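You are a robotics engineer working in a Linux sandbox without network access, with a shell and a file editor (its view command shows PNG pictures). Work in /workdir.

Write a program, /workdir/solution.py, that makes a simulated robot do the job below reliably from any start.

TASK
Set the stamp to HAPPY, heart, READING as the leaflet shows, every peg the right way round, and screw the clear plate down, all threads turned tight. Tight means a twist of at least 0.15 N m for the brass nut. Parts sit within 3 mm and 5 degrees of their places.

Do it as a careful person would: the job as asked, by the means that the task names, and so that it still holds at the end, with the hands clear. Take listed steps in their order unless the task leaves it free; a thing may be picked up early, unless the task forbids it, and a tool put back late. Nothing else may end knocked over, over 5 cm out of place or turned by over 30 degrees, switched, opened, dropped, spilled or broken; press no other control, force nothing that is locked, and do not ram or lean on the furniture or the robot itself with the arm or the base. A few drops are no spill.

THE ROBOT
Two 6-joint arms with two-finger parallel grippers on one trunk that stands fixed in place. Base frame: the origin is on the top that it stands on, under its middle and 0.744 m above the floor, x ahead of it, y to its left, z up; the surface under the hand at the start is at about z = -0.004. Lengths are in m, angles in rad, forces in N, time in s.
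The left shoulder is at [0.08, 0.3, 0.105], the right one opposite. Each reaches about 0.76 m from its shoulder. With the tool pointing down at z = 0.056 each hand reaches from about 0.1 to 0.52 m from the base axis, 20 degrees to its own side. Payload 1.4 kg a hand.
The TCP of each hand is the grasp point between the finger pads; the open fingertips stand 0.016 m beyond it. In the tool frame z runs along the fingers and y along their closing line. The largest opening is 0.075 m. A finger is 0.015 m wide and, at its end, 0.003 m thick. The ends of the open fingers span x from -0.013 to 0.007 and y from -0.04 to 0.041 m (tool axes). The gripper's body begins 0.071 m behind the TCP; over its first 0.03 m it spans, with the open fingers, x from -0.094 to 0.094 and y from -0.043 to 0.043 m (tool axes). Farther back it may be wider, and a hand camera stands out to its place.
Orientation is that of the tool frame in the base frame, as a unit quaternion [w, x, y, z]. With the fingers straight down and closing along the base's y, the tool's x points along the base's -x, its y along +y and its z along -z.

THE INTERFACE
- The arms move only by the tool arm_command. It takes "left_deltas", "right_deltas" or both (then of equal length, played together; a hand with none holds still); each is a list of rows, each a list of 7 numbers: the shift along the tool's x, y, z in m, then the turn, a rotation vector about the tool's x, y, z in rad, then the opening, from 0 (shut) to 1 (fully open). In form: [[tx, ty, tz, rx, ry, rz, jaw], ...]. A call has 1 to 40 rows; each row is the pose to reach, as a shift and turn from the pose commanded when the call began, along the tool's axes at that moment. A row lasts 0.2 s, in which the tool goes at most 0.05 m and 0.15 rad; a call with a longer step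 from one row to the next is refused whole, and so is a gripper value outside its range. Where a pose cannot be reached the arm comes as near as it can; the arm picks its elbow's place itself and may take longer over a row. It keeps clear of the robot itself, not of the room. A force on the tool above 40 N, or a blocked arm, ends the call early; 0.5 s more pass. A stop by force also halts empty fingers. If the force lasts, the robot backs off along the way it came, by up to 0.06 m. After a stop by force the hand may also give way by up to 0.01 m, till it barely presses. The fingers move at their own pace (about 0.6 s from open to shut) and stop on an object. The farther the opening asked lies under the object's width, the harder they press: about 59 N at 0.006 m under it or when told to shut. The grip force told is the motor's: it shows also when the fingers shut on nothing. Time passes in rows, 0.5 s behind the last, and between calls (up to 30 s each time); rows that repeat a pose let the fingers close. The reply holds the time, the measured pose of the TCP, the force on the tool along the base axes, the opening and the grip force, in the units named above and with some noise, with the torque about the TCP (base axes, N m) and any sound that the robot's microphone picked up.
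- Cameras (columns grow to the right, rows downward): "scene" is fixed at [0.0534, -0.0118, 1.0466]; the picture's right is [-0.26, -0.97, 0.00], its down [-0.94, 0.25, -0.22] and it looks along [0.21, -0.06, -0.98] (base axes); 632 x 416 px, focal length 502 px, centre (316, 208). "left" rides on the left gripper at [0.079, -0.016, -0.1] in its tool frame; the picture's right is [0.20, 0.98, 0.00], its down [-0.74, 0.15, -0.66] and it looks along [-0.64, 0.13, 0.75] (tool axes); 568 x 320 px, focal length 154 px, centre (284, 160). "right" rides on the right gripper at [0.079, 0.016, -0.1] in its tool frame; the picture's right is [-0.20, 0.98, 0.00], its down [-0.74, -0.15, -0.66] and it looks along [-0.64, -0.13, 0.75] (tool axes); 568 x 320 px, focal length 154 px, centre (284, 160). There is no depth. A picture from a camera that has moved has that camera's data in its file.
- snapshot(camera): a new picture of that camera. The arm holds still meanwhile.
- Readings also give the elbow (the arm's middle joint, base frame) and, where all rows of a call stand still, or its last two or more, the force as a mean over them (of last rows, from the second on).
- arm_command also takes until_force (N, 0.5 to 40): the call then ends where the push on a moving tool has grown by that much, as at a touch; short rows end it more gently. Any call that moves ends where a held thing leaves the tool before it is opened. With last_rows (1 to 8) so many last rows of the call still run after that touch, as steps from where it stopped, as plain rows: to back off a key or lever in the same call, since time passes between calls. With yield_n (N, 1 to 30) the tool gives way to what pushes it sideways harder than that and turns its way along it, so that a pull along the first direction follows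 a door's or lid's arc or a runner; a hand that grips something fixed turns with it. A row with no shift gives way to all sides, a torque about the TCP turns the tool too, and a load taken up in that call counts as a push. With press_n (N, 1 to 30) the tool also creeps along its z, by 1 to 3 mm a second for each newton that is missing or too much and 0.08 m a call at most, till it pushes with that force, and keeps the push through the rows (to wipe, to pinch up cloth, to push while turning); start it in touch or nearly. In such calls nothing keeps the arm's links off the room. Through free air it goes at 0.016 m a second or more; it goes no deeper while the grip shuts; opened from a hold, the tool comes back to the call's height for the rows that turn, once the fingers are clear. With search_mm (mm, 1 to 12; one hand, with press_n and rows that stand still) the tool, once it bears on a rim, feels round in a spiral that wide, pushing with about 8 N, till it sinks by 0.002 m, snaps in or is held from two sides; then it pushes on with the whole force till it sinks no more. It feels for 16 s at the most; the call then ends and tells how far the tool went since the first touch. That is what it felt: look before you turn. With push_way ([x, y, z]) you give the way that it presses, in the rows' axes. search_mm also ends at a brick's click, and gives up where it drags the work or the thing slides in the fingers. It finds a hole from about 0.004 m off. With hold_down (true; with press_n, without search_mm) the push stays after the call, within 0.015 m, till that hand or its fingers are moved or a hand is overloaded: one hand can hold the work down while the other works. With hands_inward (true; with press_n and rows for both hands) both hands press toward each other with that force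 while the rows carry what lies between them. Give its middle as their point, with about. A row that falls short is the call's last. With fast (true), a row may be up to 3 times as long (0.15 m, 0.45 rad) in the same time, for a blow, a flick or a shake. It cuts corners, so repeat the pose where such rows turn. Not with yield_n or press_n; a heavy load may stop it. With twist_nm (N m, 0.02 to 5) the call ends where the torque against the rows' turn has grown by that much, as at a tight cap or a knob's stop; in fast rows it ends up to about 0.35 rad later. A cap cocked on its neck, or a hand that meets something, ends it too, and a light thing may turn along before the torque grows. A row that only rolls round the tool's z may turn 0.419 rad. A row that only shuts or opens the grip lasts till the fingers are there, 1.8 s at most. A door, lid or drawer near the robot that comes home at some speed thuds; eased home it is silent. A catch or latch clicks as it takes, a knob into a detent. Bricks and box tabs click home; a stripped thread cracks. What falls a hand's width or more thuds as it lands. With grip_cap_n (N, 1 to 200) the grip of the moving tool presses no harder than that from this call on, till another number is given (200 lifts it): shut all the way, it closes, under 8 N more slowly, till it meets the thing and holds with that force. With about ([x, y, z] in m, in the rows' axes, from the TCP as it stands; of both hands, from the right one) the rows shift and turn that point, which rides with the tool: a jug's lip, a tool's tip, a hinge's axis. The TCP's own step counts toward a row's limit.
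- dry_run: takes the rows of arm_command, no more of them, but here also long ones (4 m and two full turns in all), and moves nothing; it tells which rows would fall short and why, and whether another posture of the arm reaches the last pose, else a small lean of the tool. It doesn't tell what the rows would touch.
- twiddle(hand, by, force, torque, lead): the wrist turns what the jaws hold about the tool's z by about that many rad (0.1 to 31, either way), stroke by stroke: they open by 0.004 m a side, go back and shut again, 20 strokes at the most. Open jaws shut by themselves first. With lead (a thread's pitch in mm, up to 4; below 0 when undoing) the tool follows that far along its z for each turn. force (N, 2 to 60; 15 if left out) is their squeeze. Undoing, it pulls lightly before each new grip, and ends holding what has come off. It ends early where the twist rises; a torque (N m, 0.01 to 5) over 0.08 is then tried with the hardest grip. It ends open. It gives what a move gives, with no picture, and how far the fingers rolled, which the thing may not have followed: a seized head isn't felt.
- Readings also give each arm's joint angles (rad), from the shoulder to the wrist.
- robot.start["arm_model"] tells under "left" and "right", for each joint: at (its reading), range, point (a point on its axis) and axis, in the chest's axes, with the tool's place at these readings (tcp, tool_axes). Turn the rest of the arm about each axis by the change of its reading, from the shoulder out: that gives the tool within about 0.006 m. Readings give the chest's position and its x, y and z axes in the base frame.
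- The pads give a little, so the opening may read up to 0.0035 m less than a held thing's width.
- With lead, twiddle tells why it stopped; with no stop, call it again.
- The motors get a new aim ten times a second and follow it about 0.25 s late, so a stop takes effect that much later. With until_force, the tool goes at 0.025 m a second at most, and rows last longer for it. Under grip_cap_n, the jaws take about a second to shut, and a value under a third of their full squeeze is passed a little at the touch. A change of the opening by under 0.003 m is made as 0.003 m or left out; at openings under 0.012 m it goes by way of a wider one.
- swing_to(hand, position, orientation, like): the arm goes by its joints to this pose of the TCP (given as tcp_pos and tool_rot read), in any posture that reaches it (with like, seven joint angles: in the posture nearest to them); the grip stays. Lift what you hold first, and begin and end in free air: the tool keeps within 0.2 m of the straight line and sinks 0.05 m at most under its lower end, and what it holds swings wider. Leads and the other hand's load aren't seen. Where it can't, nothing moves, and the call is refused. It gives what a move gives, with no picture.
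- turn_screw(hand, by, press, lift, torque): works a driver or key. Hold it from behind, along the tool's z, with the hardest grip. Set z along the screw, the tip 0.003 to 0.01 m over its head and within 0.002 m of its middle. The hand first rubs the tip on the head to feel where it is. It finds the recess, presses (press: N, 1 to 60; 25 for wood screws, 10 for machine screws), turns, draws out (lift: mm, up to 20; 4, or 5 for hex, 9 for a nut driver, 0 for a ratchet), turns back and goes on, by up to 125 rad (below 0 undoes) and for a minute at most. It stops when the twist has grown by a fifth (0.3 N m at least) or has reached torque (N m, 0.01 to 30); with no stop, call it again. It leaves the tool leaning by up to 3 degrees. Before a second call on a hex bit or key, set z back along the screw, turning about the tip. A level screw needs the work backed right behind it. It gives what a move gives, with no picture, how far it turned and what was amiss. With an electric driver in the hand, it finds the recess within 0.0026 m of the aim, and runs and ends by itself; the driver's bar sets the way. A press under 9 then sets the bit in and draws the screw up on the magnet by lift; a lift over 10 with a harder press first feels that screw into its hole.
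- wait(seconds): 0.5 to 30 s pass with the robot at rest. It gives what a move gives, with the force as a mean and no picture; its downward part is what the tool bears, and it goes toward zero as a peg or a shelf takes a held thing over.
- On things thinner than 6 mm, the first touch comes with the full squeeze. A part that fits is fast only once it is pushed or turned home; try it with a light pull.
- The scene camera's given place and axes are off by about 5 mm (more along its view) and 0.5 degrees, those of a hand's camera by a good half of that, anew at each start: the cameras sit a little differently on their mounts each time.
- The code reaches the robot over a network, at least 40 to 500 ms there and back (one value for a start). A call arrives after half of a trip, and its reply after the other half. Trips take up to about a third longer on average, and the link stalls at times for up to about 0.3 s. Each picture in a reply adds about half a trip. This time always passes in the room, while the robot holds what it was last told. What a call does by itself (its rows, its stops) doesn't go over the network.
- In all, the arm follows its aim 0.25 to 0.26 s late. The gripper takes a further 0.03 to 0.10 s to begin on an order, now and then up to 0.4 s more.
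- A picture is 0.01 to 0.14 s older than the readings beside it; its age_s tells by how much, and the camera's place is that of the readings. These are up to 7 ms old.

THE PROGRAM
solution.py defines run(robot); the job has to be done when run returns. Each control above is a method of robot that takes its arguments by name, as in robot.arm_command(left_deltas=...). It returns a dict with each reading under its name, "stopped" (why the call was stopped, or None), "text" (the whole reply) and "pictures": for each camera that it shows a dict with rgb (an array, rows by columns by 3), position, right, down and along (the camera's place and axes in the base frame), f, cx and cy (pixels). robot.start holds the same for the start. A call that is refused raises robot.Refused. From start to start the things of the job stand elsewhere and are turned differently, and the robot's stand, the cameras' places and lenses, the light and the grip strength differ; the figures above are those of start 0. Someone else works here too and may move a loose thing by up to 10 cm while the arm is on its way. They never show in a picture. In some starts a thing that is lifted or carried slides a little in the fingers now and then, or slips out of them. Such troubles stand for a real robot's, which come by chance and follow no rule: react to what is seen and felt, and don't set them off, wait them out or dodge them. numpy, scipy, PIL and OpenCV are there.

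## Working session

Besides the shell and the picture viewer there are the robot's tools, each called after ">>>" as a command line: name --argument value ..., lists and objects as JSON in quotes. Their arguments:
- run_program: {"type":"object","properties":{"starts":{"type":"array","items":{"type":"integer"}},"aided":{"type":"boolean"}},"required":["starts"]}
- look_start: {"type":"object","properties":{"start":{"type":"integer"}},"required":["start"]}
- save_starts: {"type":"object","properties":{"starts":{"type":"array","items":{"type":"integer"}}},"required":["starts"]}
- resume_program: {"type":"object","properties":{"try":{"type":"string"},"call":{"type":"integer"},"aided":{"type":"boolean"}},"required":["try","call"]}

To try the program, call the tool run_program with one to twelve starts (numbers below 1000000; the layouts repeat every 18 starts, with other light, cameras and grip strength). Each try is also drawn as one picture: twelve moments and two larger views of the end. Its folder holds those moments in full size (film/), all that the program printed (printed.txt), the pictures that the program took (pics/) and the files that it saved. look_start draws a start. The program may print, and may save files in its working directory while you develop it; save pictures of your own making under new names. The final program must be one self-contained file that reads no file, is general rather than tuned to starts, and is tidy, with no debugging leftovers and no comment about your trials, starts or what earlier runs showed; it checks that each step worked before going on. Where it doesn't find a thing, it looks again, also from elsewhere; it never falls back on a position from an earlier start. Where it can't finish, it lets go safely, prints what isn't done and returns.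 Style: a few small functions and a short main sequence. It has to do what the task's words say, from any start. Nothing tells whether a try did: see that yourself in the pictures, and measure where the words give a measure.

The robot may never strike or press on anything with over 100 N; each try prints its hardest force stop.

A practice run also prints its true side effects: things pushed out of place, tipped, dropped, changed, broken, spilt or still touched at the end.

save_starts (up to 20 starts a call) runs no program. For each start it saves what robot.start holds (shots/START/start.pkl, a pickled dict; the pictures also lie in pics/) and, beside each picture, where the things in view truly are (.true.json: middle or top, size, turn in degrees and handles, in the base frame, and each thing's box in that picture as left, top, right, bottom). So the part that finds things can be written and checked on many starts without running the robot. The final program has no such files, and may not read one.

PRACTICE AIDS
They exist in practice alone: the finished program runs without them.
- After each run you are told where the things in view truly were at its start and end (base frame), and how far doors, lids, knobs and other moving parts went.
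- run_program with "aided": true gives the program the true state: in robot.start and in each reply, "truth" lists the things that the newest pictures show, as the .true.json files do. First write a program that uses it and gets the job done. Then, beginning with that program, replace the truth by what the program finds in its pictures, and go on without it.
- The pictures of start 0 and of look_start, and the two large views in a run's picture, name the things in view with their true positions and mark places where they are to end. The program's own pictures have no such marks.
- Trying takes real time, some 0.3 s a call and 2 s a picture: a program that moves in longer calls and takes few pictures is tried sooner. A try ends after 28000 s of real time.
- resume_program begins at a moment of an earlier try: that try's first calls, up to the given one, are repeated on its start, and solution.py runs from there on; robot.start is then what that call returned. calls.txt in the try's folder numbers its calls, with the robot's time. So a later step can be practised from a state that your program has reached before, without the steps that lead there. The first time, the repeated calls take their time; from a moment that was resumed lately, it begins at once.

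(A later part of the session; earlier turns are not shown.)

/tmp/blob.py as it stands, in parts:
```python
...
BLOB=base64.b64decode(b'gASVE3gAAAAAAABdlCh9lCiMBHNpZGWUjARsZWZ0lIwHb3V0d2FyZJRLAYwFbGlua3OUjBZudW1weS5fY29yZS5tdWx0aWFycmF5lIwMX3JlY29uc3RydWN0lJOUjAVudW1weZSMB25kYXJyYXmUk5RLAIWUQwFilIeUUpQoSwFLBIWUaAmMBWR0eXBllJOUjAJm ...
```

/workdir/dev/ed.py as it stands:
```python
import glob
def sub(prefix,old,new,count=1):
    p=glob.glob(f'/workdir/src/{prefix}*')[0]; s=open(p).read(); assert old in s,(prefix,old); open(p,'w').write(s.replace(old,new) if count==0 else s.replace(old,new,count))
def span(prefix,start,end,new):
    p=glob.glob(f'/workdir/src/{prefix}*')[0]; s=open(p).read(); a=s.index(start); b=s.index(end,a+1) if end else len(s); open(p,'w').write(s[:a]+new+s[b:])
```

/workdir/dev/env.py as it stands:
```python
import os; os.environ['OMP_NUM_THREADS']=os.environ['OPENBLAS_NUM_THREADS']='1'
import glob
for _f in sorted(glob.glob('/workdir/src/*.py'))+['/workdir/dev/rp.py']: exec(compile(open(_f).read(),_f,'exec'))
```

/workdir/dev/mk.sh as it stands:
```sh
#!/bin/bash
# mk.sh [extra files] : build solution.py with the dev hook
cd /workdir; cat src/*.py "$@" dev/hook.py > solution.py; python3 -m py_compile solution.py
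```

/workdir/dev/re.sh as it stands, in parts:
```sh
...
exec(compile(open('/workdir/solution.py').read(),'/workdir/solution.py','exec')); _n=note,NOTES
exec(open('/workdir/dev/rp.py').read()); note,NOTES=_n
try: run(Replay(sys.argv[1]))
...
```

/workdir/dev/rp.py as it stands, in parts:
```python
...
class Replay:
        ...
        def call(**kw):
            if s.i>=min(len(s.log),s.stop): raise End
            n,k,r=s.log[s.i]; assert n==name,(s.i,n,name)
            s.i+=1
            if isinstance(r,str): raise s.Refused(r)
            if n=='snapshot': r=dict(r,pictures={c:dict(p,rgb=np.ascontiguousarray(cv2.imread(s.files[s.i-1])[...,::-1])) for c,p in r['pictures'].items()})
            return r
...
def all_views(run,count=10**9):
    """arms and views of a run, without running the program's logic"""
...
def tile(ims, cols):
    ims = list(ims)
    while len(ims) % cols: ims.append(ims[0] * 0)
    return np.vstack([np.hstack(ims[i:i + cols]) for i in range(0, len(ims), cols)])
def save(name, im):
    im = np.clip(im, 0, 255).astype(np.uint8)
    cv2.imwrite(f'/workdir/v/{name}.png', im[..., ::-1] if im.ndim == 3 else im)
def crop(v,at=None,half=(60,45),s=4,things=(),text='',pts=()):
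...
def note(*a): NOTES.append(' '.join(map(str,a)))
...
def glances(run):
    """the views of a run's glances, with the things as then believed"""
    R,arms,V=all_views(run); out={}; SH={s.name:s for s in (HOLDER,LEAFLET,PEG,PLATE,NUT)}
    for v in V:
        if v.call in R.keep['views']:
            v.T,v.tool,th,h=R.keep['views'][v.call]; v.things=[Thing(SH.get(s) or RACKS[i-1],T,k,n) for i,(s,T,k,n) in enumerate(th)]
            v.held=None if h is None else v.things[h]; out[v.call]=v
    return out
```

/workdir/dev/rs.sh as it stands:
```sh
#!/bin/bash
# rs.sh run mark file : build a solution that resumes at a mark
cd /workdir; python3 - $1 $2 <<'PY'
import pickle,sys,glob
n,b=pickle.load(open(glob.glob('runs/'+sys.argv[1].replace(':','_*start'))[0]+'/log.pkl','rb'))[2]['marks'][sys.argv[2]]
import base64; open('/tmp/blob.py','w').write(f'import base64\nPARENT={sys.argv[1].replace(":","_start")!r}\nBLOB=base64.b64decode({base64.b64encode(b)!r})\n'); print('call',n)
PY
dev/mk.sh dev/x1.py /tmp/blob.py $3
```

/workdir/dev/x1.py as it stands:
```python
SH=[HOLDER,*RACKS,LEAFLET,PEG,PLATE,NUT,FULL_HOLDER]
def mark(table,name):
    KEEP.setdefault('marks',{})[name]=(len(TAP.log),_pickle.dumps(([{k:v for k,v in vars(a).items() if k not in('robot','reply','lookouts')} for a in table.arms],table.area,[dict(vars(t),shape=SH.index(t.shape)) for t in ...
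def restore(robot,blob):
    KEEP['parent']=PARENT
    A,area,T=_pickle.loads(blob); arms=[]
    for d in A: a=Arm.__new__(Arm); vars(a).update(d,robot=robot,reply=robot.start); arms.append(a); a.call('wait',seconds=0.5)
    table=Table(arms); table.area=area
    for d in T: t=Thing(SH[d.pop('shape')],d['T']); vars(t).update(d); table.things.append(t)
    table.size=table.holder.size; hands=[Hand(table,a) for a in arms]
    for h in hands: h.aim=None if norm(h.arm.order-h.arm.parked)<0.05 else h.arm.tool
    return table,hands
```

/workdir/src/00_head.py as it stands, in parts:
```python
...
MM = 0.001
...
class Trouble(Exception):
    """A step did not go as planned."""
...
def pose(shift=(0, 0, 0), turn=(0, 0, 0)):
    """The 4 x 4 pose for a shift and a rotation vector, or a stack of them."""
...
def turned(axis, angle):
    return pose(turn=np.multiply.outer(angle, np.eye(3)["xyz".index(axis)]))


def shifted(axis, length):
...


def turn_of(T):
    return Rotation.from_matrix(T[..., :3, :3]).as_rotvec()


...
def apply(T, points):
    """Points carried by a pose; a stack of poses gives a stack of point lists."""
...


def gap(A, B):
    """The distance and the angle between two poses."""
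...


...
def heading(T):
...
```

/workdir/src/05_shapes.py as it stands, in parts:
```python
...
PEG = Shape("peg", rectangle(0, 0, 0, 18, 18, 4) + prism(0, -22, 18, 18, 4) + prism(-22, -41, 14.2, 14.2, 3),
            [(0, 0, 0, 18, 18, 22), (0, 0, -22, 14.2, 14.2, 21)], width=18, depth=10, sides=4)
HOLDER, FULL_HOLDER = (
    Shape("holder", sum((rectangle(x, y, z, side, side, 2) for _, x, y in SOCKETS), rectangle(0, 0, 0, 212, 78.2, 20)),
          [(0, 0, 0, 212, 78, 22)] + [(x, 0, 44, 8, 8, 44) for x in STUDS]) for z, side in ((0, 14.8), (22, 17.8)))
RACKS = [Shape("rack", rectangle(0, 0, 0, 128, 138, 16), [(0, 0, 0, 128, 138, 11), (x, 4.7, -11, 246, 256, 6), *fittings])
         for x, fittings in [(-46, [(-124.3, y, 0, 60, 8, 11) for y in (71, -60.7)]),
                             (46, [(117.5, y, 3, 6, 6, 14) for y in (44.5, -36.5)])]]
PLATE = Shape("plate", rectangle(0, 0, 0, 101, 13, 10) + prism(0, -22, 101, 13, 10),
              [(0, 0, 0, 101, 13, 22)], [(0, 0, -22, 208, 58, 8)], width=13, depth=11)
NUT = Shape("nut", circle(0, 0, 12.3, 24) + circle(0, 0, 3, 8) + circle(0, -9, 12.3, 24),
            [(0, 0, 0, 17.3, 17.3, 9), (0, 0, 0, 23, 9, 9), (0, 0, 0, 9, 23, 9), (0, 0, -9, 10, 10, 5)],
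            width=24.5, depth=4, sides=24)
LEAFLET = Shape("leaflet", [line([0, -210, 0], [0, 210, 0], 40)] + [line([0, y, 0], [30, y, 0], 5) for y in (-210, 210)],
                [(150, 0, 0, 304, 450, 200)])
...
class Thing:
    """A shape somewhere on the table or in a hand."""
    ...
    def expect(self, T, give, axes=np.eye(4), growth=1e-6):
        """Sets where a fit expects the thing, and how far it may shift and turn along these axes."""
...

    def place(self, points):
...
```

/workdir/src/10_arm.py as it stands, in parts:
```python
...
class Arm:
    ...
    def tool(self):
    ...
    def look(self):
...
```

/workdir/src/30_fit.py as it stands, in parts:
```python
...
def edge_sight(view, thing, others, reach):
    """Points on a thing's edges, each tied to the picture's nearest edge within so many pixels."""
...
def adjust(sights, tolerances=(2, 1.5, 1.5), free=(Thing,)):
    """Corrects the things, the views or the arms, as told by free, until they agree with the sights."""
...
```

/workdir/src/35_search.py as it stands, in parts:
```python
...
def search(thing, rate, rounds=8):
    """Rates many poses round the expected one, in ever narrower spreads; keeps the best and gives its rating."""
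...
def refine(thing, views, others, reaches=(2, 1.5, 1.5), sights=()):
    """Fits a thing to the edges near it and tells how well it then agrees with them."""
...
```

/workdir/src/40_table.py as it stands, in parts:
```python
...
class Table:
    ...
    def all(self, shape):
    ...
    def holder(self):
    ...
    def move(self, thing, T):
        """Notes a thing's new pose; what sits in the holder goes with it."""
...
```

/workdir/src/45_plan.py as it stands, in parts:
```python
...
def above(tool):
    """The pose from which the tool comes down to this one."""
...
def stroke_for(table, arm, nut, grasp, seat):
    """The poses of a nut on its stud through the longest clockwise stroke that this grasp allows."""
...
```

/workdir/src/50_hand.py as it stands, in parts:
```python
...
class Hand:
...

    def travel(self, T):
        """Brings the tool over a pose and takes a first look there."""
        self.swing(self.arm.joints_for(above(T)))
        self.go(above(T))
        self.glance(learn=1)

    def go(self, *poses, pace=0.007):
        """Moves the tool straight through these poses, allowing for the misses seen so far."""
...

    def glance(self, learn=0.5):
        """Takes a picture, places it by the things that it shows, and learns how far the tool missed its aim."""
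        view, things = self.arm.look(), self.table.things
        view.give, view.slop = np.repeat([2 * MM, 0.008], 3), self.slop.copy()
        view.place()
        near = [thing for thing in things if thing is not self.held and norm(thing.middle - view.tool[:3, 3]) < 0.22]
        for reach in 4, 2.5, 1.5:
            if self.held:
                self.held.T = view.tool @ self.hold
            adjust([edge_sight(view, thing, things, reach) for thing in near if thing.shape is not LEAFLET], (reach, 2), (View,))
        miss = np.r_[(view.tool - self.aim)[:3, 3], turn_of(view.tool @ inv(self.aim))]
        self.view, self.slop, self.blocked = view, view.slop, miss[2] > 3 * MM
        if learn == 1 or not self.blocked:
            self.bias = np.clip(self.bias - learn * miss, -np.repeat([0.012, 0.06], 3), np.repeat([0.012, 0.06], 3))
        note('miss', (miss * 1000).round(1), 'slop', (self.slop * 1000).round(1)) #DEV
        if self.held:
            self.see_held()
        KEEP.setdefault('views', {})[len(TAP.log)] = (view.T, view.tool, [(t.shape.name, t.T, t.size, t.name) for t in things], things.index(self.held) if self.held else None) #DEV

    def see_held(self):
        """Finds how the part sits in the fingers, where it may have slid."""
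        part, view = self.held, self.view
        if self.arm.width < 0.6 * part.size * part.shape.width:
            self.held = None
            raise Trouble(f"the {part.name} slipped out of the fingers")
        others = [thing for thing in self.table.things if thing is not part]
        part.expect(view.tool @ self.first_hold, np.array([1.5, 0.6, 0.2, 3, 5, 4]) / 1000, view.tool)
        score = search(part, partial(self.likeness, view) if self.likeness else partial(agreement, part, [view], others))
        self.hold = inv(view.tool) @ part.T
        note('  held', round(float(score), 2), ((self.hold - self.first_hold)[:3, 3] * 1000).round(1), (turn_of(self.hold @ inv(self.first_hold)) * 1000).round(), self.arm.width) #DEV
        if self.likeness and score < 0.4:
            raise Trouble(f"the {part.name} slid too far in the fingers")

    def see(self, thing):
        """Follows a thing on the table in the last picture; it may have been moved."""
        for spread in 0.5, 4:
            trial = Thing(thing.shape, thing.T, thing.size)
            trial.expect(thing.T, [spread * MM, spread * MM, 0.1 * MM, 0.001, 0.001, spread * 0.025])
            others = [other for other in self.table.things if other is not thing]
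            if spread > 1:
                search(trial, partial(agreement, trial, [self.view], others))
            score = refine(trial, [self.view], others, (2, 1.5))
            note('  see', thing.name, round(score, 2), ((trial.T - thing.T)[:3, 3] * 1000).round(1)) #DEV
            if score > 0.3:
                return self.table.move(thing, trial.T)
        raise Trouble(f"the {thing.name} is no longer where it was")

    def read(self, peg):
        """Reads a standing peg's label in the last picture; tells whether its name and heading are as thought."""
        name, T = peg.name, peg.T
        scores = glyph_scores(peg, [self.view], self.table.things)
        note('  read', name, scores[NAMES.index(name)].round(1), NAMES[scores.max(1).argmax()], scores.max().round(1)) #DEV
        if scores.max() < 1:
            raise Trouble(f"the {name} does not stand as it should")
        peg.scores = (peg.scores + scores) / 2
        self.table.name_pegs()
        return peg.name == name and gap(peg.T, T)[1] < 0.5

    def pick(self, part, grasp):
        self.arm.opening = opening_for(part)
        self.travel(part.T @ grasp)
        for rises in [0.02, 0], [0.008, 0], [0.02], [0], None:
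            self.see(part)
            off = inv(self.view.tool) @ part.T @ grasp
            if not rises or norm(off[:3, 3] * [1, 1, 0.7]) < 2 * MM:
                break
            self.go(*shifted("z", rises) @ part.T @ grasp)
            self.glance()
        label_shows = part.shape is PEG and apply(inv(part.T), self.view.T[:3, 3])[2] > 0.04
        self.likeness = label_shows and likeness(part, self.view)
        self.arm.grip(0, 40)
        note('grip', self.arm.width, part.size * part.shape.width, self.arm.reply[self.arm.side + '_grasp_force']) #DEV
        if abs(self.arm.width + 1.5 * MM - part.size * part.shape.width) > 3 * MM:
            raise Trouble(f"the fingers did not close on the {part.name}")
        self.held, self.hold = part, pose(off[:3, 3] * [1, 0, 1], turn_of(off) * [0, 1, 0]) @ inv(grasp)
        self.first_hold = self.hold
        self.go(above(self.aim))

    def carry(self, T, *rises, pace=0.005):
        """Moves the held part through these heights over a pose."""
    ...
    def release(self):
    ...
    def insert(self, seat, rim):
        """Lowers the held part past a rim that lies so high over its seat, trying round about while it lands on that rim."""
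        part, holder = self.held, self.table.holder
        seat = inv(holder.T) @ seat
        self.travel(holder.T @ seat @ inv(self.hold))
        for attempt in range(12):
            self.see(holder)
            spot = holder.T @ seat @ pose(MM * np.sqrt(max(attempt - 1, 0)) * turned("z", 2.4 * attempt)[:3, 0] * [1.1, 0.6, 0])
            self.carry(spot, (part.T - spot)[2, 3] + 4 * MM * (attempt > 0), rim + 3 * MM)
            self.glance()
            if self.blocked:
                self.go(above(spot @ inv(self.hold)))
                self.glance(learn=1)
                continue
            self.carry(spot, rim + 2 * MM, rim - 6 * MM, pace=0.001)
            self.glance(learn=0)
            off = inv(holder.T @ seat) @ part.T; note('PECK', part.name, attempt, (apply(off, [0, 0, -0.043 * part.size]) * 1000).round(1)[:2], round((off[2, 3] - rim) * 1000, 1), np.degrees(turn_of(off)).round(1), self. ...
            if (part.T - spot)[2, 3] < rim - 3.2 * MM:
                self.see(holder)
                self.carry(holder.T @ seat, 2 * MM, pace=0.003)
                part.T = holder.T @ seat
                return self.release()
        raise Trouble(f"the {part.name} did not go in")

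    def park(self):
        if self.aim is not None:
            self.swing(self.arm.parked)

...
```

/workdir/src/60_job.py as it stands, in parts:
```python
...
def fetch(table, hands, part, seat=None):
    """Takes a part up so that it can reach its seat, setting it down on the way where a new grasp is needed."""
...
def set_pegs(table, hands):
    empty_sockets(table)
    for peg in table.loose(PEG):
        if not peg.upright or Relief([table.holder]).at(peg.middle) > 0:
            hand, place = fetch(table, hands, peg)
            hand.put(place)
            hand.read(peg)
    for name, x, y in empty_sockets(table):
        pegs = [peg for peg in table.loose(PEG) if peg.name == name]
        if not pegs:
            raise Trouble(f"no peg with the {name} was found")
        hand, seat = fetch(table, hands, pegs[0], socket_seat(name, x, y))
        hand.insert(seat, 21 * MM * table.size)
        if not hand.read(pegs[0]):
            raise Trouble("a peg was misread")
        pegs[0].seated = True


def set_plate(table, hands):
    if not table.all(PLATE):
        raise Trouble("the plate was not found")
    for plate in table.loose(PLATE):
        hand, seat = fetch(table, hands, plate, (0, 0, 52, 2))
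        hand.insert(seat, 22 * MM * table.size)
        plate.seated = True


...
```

```bash
cd /workdir && cat > /tmp/e.py <<'EOF'
import sys; sys.path.insert(0,'/workdir/dev')
from ed import *
sub('50','''                self.see(holder)
                self.carry(holder.T @ seat, 2 * MM, pace=0.003)
                part.T = holder.T @ seat
                return self.release()
''','''                self.see(holder)
                part.T = holder.T @ seat
                return self.carry(part.T, 2 * MM, pace=0.003)
''')
sub('60','''        if not hand.read(pegs[0]):''','''        hand.release()
        if not hand.read(pegs[0]):''')
sub('60','''        plate.seated = True''','''        hand.release()
        plate.seated = True''')
EOF
python3 /tmp/e.py; cat > dev/x3.py <<'EOF'
def extra(r): return [l for l in r['text'].split('\n') if l[:4] not in ('left', 'righ', 'ches','cloc')]
def run(robot):
    table,hands=restore(robot,BLOB); table.holder.shape=FULL_HOLDER
    nut=table.all(NUT)[0]
    hand,seat=fetch(table,hands,nut,(88.5,0,44,24)); a=hand.arm; H=table.holder
    S=inv(H.T)@stroke_for(table,a,nut,inv(hand.hold),seat); print(len(S)); S=S[4:-4]
    hand.insert(H.T@S[0],14*MM*table.size)
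    def show(w,learn=0):
        hand.glance(learn); hand.see(H); print(w,((inv(H.T@S[0])@hand.view.tool@hand.hold)[:3,3]*1000).round(1),a.reply[a.side+'_force'],a.reply[a.side+'_ft_torque'][2],a.width,*extra(a.reply))
    show('in'); hand.carry(H.T@S[0],-3*MM); show('down')
    for part in np.array_split(S,4): hand.go(*shifted('z',-3*MM)@H.T@part@inv(hand.hold)); show('turn')
    z=(nut.T-H.T@S[0])[2,3]
    hand.carry(H.T@S[-1],z+6*MM); show('pull')
    hand.carry(H.T@S[-1],z); show('back')
EOF
dev/rs.sh 017:1 plate dev/x3.py
```

```text
call 582
```

>>> resume_program --try "017_start1" --call 582

```text
start 1: the program ran to its end; ended at 1556 s after 37 calls; force stops 0; side effects: stamp nut0 is still touched; picture: runs/021_start1/film.png
truly, at the start (base frame, m): stamp holder middle [0.286, 0.042, 0.025], turned 180.0 degrees; letter a peg middle [0.347, 0.283, 0.02], turned -89.0 degrees; letter a peg middle [0.348, 0.244, 0.02], turned -89.0 degrees; letter d peg middle [0.304, 0.282, 0.02], turned -89.0 degrees; letter e peg middle [0.336, 0.145, 0.002], turned 113.0 degrees; letter g peg middle [0.306, 0.204, 0.02], turned -89.0 degrees; letter h peg middle [0.261, 0.281, 0.02], turned -89.0 degrees; letter i peg middle [0.181, 0.207, 0.014], turned -88.0 degrees; letter n peg middle [0.385, -0.131, 0.014], turned -76.0 degrees; letter p peg middle [0.381, -0.298, 0.02], turned -77.0 degrees; letter p peg middle [0.318, -0.178, 0.02], turned -88.0 degrees; letter r peg middle [0.319, -0.217, 0.02], turned -88.0 degrees; letter y peg middle [0.24, -0.255, 0.02], turned -125.0 degrees; heart peg middle [0.224, -0.212, 0.02], turned 25.0 degrees; press plate middle [0.418, 0.31, 0.014], turned -95.0 degrees; brass nut middle [0.238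, -0.352, 0.006], turned -119.0 degrees
truly, at the end (base frame, m): stamp holder middle [0.274, 0.028, 0.025], turned 169.0 degrees; letter a peg middle [0.299, 0.006, 0.016], turned 169.0 degrees; letter a peg middle [0.296, 0.042, 0.016], turned 169.0 degrees; letter d peg middle [0.277, 0.046, 0.016], turned 170.0 degrees; letter e peg middle [0.316, 0.038, 0.016], turned 169.0 degrees; letter g peg middle [0.219, 0.056, 0.016], turned 170.0 degrees; letter h peg middle [0.318, 0.002, 0.016], turned 170.0 degrees; letter i peg middle [0.258, 0.049, 0.016], turned -10.0 degrees; letter n peg middle [0.238, 0.053, 0.016], turned -11.0 degrees; letter p peg middle [0.26, 0.013, 0.016], turned 170.0 degrees; letter p peg middle [0.28, 0.009, 0.016], turned 169.0 degrees; letter r peg middle [0.335, 0.035, 0.016], turned 170.0 degrees; letter y peg middle [0.241, 0.017, 0.016], turned 169.0 degrees; heart peg middle [0.222, 0.02, 0.016], turned 169.0 degrees; press plate middle [0.273, 0.028, 0.051], turned 169.0 degrees; brass nut middle [0.191, 0.044, 0.053], turned -80.0 degrees
41
in [0.2 0.2 4.4] [0.2, -1.1, -1.2] 0.01 0.0231
down [ 0.2 -0.1  4. ] [0.4, 1.7, 3.0] -0.02 0.0231
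turn [-0.3  1.5  3.8] [0.1, 2.8, 3.4] -0.04 0.0231
turn [-2.9  1.1  1.8] [-0.6, -0.2, 1.5] 0.01 0.0231
turn [-0.   3.5 -3.8] [-0.5, -2.5, 0.4] 0.0 0.0231
turn [ 1.2  5.5 -9.2] [0.1, -1.7, 2.3] 0.01 0.0231
pull [ 0.4  5.3 -8.2] [-0.6, -0.2, 3.5] -0.01 0.0231
back [ 1.6  5.9 -7.8] [0.3, -1.4, 4.1] 0.02 0.0231
```

```bash
cd /workdir/dev; python3 - <<'EOF'
from env import *
G=glances('021*'); ims=[]; R,arms,V=all_views('021*'); 
A=pickle.loads(Replay('017_start1').keep['marks']['plate'][1])[0]
for a,d in zip(arms,A): a.errors=d['errors']
V={v.call:v for v in V}; cs=[c for c in G if c>=21]; h=G[cs[0]].things[0]; T=h.T; hold=inv(G[cs[0]].tool)@G[cs[0]].held.T
for c in cs:
    v=V[c]; v.place()
    t=Thing(FULL_HOLDER,T,h.size); t.expect(T,[.003,.005,1e-4,.001,.001,.06]); s=search(t,partial(agreement,t,[v],[]),12); s=refine(t,[v],[]); T=t.T
    v.give=np.repeat([2*MM,0.008],3)
    for r in 2,1.5: adjust([edge_sight(v,t,[],r)],(2,2),(View,))
    print(c,round(s,2),((inv(h.T)@t.T)@[.0885*h.size,0,0,1])[:2].round(4),np.degrees(heading(inv(h.T)@t.T)).round(1),((inv(t.T)@v.tool@hold)[:3,3]/MM-np.array([88.5,0,44])*h.size).round(1), np.degrees(turn_of(inv(t.T)@v.tool@hold)).round(1))
    ims.append(crop(v,apply(v.tool,[0,0,.02]),(37,37),4,[t]))
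save('a',tile(ims,5))
EOF
```

```text
21 0.4 [ 0.0841 -0.0009] -0.2 [ 0.8 -0.5  6.7] [ 0.4  0.9 60. ]
23 0.41 [ 0.0851 -0.0013] -0.2 [-0.1  0.2  3. ] [-0.2  0.8 60.2]
25 0.42 [ 0.0849 -0.0015] -0.4 [-0.1  0.3  3. ] [-0.4  1.  60.2]
27 0.38 [ 0.0862 -0.0013] 0.4 [-0.2 -0.2  3. ] [ 0.   1.3 11.8]
29 0.45 [ 0.0883 -0.0007] -4.0 [-0.3 -0.7  2.2] [  0.7   1.  -32.1]
31 0.44 [ 0.0926 -0.0008] -9.4 [-0.2 -0.4  2. ] [ -0.2   1.5 -79.5]
33 0.59 [ 0.095  -0.0033] -10.2 [-0.2  1.1  0.8] [  -0.8    2.3 -131.2]
35 0.61 [ 0.0948 -0.0035] -10.7 [-0.4  1.9  0.6] [  -1.5    1.4 -130.5]
37 0.62 [ 0.0947 -0.004 ] -10.7 [-0.4  1.6  0.2] [  -1.7    1.4 -130.1]
```

View /workdir/v/a.png

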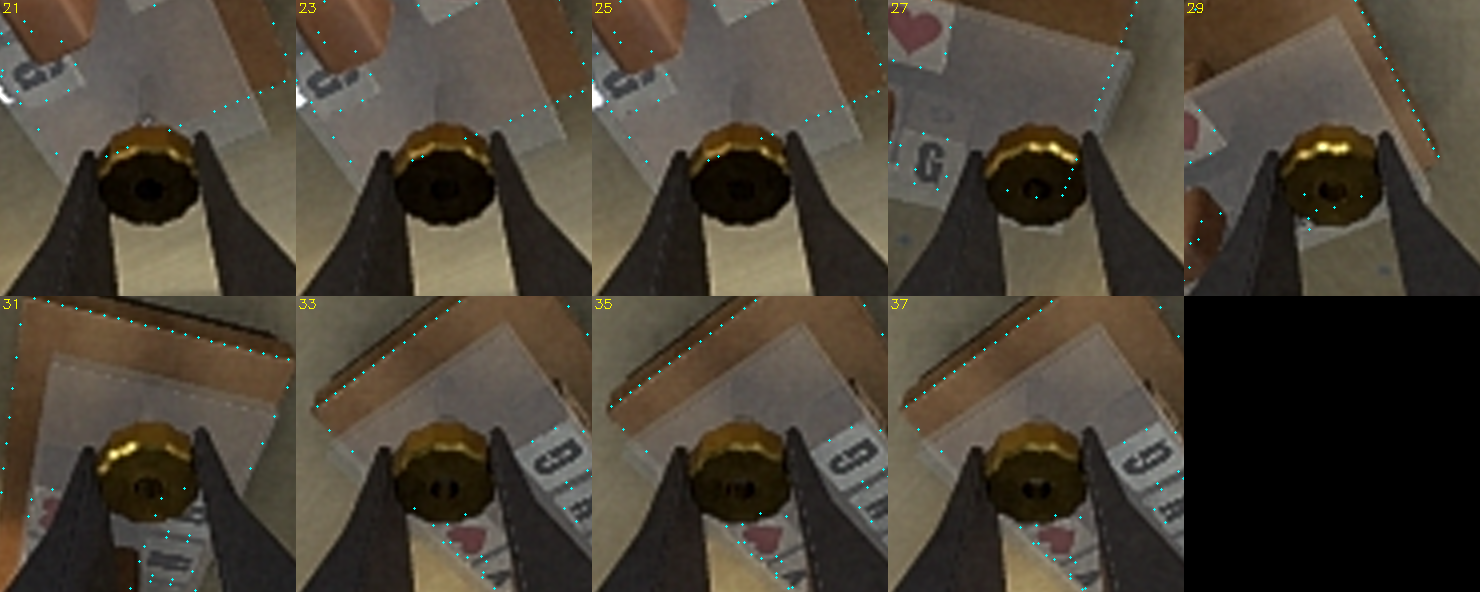

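```bash
cd /workdir && cat > /tmp/e.py <<'EOF'
import sys; sys.path.insert(0,'/workdir/dev')
from ed import *
span('50','    def glance(','    def see_held(','''    def glance(self, focus=None, learn=0.5):
        """Takes a picture, follows a thing and the held part in it, and learns how far the tool missed its aim."""
        self.view = view = self.arm.look()
        for _ in range(3):
            self.place_view()
            if not focus or self.see(focus) < 1.5 * MM:
                break
            self.slop = np.zeros(6)
        miss = np.r_[(view.tool - self.aim)[:3, 3], turn_of(view.tool @ inv(self.aim))]
        self.blocked = miss[2] > 3 * MM
        if learn == 1 or not self.blocked:
            self.bias = np.clip(self.bias - learn * miss, -np.repeat([0.012, 0.06], 3), np.repeat([0.012, 0.06], 3))
        note('miss', (miss * 1000).round(1), 'slop', (self.slop * 1000).round(1)) #DEV
        things = self.table.things; keep = lambda: KEEP.setdefault('views', {}).update({len(TAP.log): (view.T, view.tool, [(SH.index(t.shape), t.T, t.size, t.name) for t in things], things.index(self.held) if self.held else None)}); keep() #DEV
        if self.held:
            self.see_held()
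            keep() #DEV

    def place_view(self):
        """Corrects the last picture's pose by the things that it shows."""
        view, things = self.view, self.table.things
        view.give, view.slop = np.repeat([2 * MM, 0.008], 3), self.slop
        view.place()
        near = [thing for thing in things if thing is not self.held and norm(thing.middle - view.tool[:3, 3]) < 0.22]
        for reach in 4, 2.5, 1.5:
            if self.held:
                self.held.T = view.tool @ self.hold
            adjust([edge_sight(view, thing, things, reach) for thing in near if thing.shape is not LEAFLET], (reach, 2), (View,))

''')
span('50','    def see(self','    def read(','''    def see(self, thing):
        """Finds a thing on the table again in the last picture; tells how far it has moved."""
        others, fits = [other for other in self.table.things if other is not thing], []
        for spread, lead in (0.5, 0.04), (4, 0):
            trial = Thing(thing.shape, thing.T, thing.size)
            trial.expect(thing.T, [spread * MM, spread * MM, 0.1 * MM, 0.001, 0.001, spread * 0.015])
            if not lead:
                search(trial, partial(agreement, trial, [self.view], others), 10)
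            fits.append((lead + refine(trial, [self.view], others, (2, 1.5)), trial.T))
        score, T = max(fits, key=lambda fit: fit[0])
        distance, angle = gap(T, thing.T)
        note('  see', thing.name, [round(float(f[0]), 2) for f in fits], ((T - thing.T)[:2, 3] * 1000).round(1), round(np.degrees(angle), 1)) #DEV
        if score < 0.33:
            raise Trouble(f"the {thing.name} is no longer where it was")
        self.table.move(thing, T)
        return distance + angle * thing.shape.halves.max()

''')
sub('50','''    def travel(self, T):''','''    def travel(self, T, focus=None):''')
sub('50','''        self.go(above(T))
        self.glance(learn=1)''','''        self.go(above(T))
        self.glance(focus, learn=1)''')
sub('50','self.travel(part.T @ grasp)','self.travel(part.T @ grasp, part)')
sub('50','''            self.see(part)
            off =''','''            off =''')
sub('50','''part.T @ grasp)
            self.glance()''','''part.T @ grasp)
            self.glance(part)''')
sub('50','''        self.glance()
        self.see(part)
''','''        self.glance(part)
''')
span('50','        self.travel(holder.T @ seat','    def park(','''        self.travel(holder.T @ seat @ inv(self.hold), holder)
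        for attempt in range(12):
            spot = seat @ pose(MM * np.sqrt(max(attempt - 1, 0)) * turned("z", 2.4 * attempt)[:3, 0] * [1.1, 0.6, 0])
            self.carry(holder.T @ spot, (part.T - holder.T @ spot)[2, 3] + 4 * MM * (attempt > 0), rim + 3 * MM)
            self.glance(holder)
            if self.blocked:
                self.go(above(holder.T @ spot @ inv(self.hold)))
                self.glance(holder, learn=1)
                continue
            self.carry(holder.T @ spot, rim + 2 * MM, rim - 6 * MM, pace=0.001)
            self.glance(holder, learn=0)
            off = inv(holder.T @ seat) @ part.T; note('PECK', part.name, attempt, (apply(off, [0, 0, -0.043 * part.size]) * 1000).round(1)[:2], round((off[2, 3] - rim) * 1000, 1), np.degrees(turn_of(off)).round(1), self.arm.reply[self.arm.side + '_force']) #DEV
            if (part.T - holder.T @ seat)[2, 3] < rim - 3.2 * MM:
                part.T = holder.T @ seat
                return self.carry(part.T, 2 * MM, pace=0.003)
        raise Trouble(f"the {part.name} did not go in")

''')
s=open('/workdir/dev/rp.py').read()
s=s.replace("Thing(SH.get(s) or RACKS[i-1],T,k,n)","Thing([HOLDER,*RACKS,LEAFLET,PEG,PLATE,NUT,FULL_HOLDER][s] if isinstance(s,int) else SH.get(s) or RACKS[i-1],T,k,n)")
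open('/workdir/dev/rp.py','w').write(s)
EOF
python3 /tmp/e.py; cat > dev/x3.py <<'EOF'
def extra(r): return [l for l in r['text'].split('\n') if l[:4] not in ('left', 'righ', 'ches')]
def run(robot):
    table,hands=restore(robot,BLOB); table.holder.shape=FULL_HOLDER
    nut=table.all(NUT)[0]
    hand,seat=fetch(table,hands,nut,(88.5,0,44,24)); a=hand.arm; H=table.holder
    S=inv(H.T)@stroke_for(table,a,nut,inv(hand.hold),seat); S=S[15:-4]
    hand.insert(H.T@S[0],14*MM*table.size)
    def show(w,learn=0):
        print(w,a.reply[a.side+'_force'],a.reply[a.side+'_ft_torque'][2],a.width,*extra(a.reply),end=' '); hand.glance(H,learn); print(((inv(H.T@S[0])@hand.view.tool@hand.hold)[:3,3]*1000).round(1),np.degrees(heading(H.T)).round(1))
    show('in'); hand.held=None; nut.seated=True
    for i in range(5):
        r=a.call('twiddle',hand=a.side,by=6.3,force=15,torque=0.25,lead=1); show(i)
        if r['stopped']: break
EOF
dev/rs.sh 017:1 plate dev/x3.py
```

```text
call 582
```

>>> resume_program --try "017_start1" --call 582

```text
start 1: the program ran to its end; ended at 1736 s after 29 calls; force stops 0; side effects: stamp lid is still touched; picture: runs/022_start1/film.png
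truly, at the start (base frame, m): stamp holder middle [0.286, 0.042, 0.025], turned 180.0 degrees; letter a peg middle [0.347, 0.283, 0.02], turned -89.0 degrees; letter a peg middle [0.348, 0.244, 0.02], turned -89.0 degrees; letter d peg middle [0.304, 0.282, 0.02], turned -89.0 degrees; letter e peg middle [0.336, 0.145, 0.002], turned 113.0 degrees; letter g peg middle [0.306, 0.204, 0.02], turned -89.0 degrees; letter h peg middle [0.261, 0.281, 0.02], turned -89.0 degrees; letter i peg middle [0.181, 0.207, 0.014], turned -88.0 degrees; letter n peg middle [0.385, -0.131, 0.014], turned -76.0 degrees; letter p peg middle [0.381, -0.298, 0.02], turned -77.0 degrees; letter p peg middle [0.318, -0.178, 0.02], turned -88.0 degrees; letter r peg middle [0.319, -0.217, 0.02], turned -88.0 degrees; letter y peg middle [0.24, -0.255, 0.02], turned -125.0 degrees; heart peg middle [0.224, -0.212, 0.02], turned 25.0 degrees; press plate middle [0.418, 0.31, 0.014], turned -95.0 degrees; brass nut middle [0.238, -0.352, 0.006], turned -119.0 degrees
truly, at the end (base frame, m): stamp holder middle [0.258, 0.017, 0.025], turned 141.0 degrees; letter a peg middle [0.27, -0.016, 0.016], turned 141.0 degrees; letter a peg middle [0.285, 0.018, 0.016], turned 140.0 degrees; letter d peg middle [0.269, 0.031, 0.016], turned 141.0 degrees; letter e peg middle [0.3, 0.006, 0.016], turned 141.0 degrees; letter g peg middle [0.224, 0.068, 0.016], turned 141.0 degrees; letter h peg middle [0.285, -0.028, 0.016], turned 141.0 degrees; letter i peg middle [0.254, 0.043, 0.016], turned -39.0 degrees; letter n peg middle [0.239, 0.056, 0.016], turned -40.0 degrees; letter p peg middle [0.24, 0.009, 0.016], turned 141.0 degrees; letter p peg middle [0.255, -0.003, 0.016], turned 141.0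 degrees; letter r peg middle [0.315, -0.007, 0.016], turned 141.0 degrees; letter y peg middle [0.224, 0.022, 0.016], turned 141.0 degrees; heart peg middle [0.209, 0.034, 0.016], turned 141.0 degrees; press plate middle [0.257, 0.016, 0.053], turned 140.0 degrees; brass nut middle [0.193, 0.071, 0.053], turned -156.0 degrees
in [0.8, 1.3, 2.1] 0.03 0.0229 clock: 1518.1 [-0.   0.8  4.7] 179.9
0 [0.9, 0.7, 1.2] 0.02 0.0748 clock: 1582.8 fingers rolled: 3.211 strokes: 5 [ 1.4 -1.2 -2.1] -179.2
1 [-0.2, -0.3, 0.1] 0.01 0.0748 clock: 1662.1 fingers rolled: 0.122 strokes: 2 [-6.   1.4  4.1] 176.3
2 [-0.5, 1.5, 3.5] 0.13 0.0132 clock: 1736.1 fingers rolled: 0.087 strokes: 2 stopped: the grip shut on nothing        ~~~~^^^^^
  File "solution.py", line 1560, in run
    r=a.call('twiddle',hand=a.side,by=6.3,force=15,torque=0.25,lead=1); show(i)
                                                                        ~~~~^^^
  File "solution.py", line 1557, in show
    print(w,a.reply[a.side+'_force'],a.reply[a.side+'_ft_torque'][2],a.width,*extra(a.reply),end=' '); hand.glance(H,learn); print(((inv(H.T@S[0])@hand.view.tool@hand.hold)[:3,3]*1000).round(1),np.degrees(heading(H.T)).round(1))
                                                                                                       ~~~~~~~~~~~^^^^^^^^^
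  File "solution.py", line 1299, in glance
    if not focus or self.see(focus) < 1.5 * MM:
                    ~~~~~~~~^^^^^^^
  File "solution.py", line 1350, in see
    raise Trouble(f"the {thing.name} is no longer where it was")
<run_path>.Trouble: the holder is no longer where it was
```

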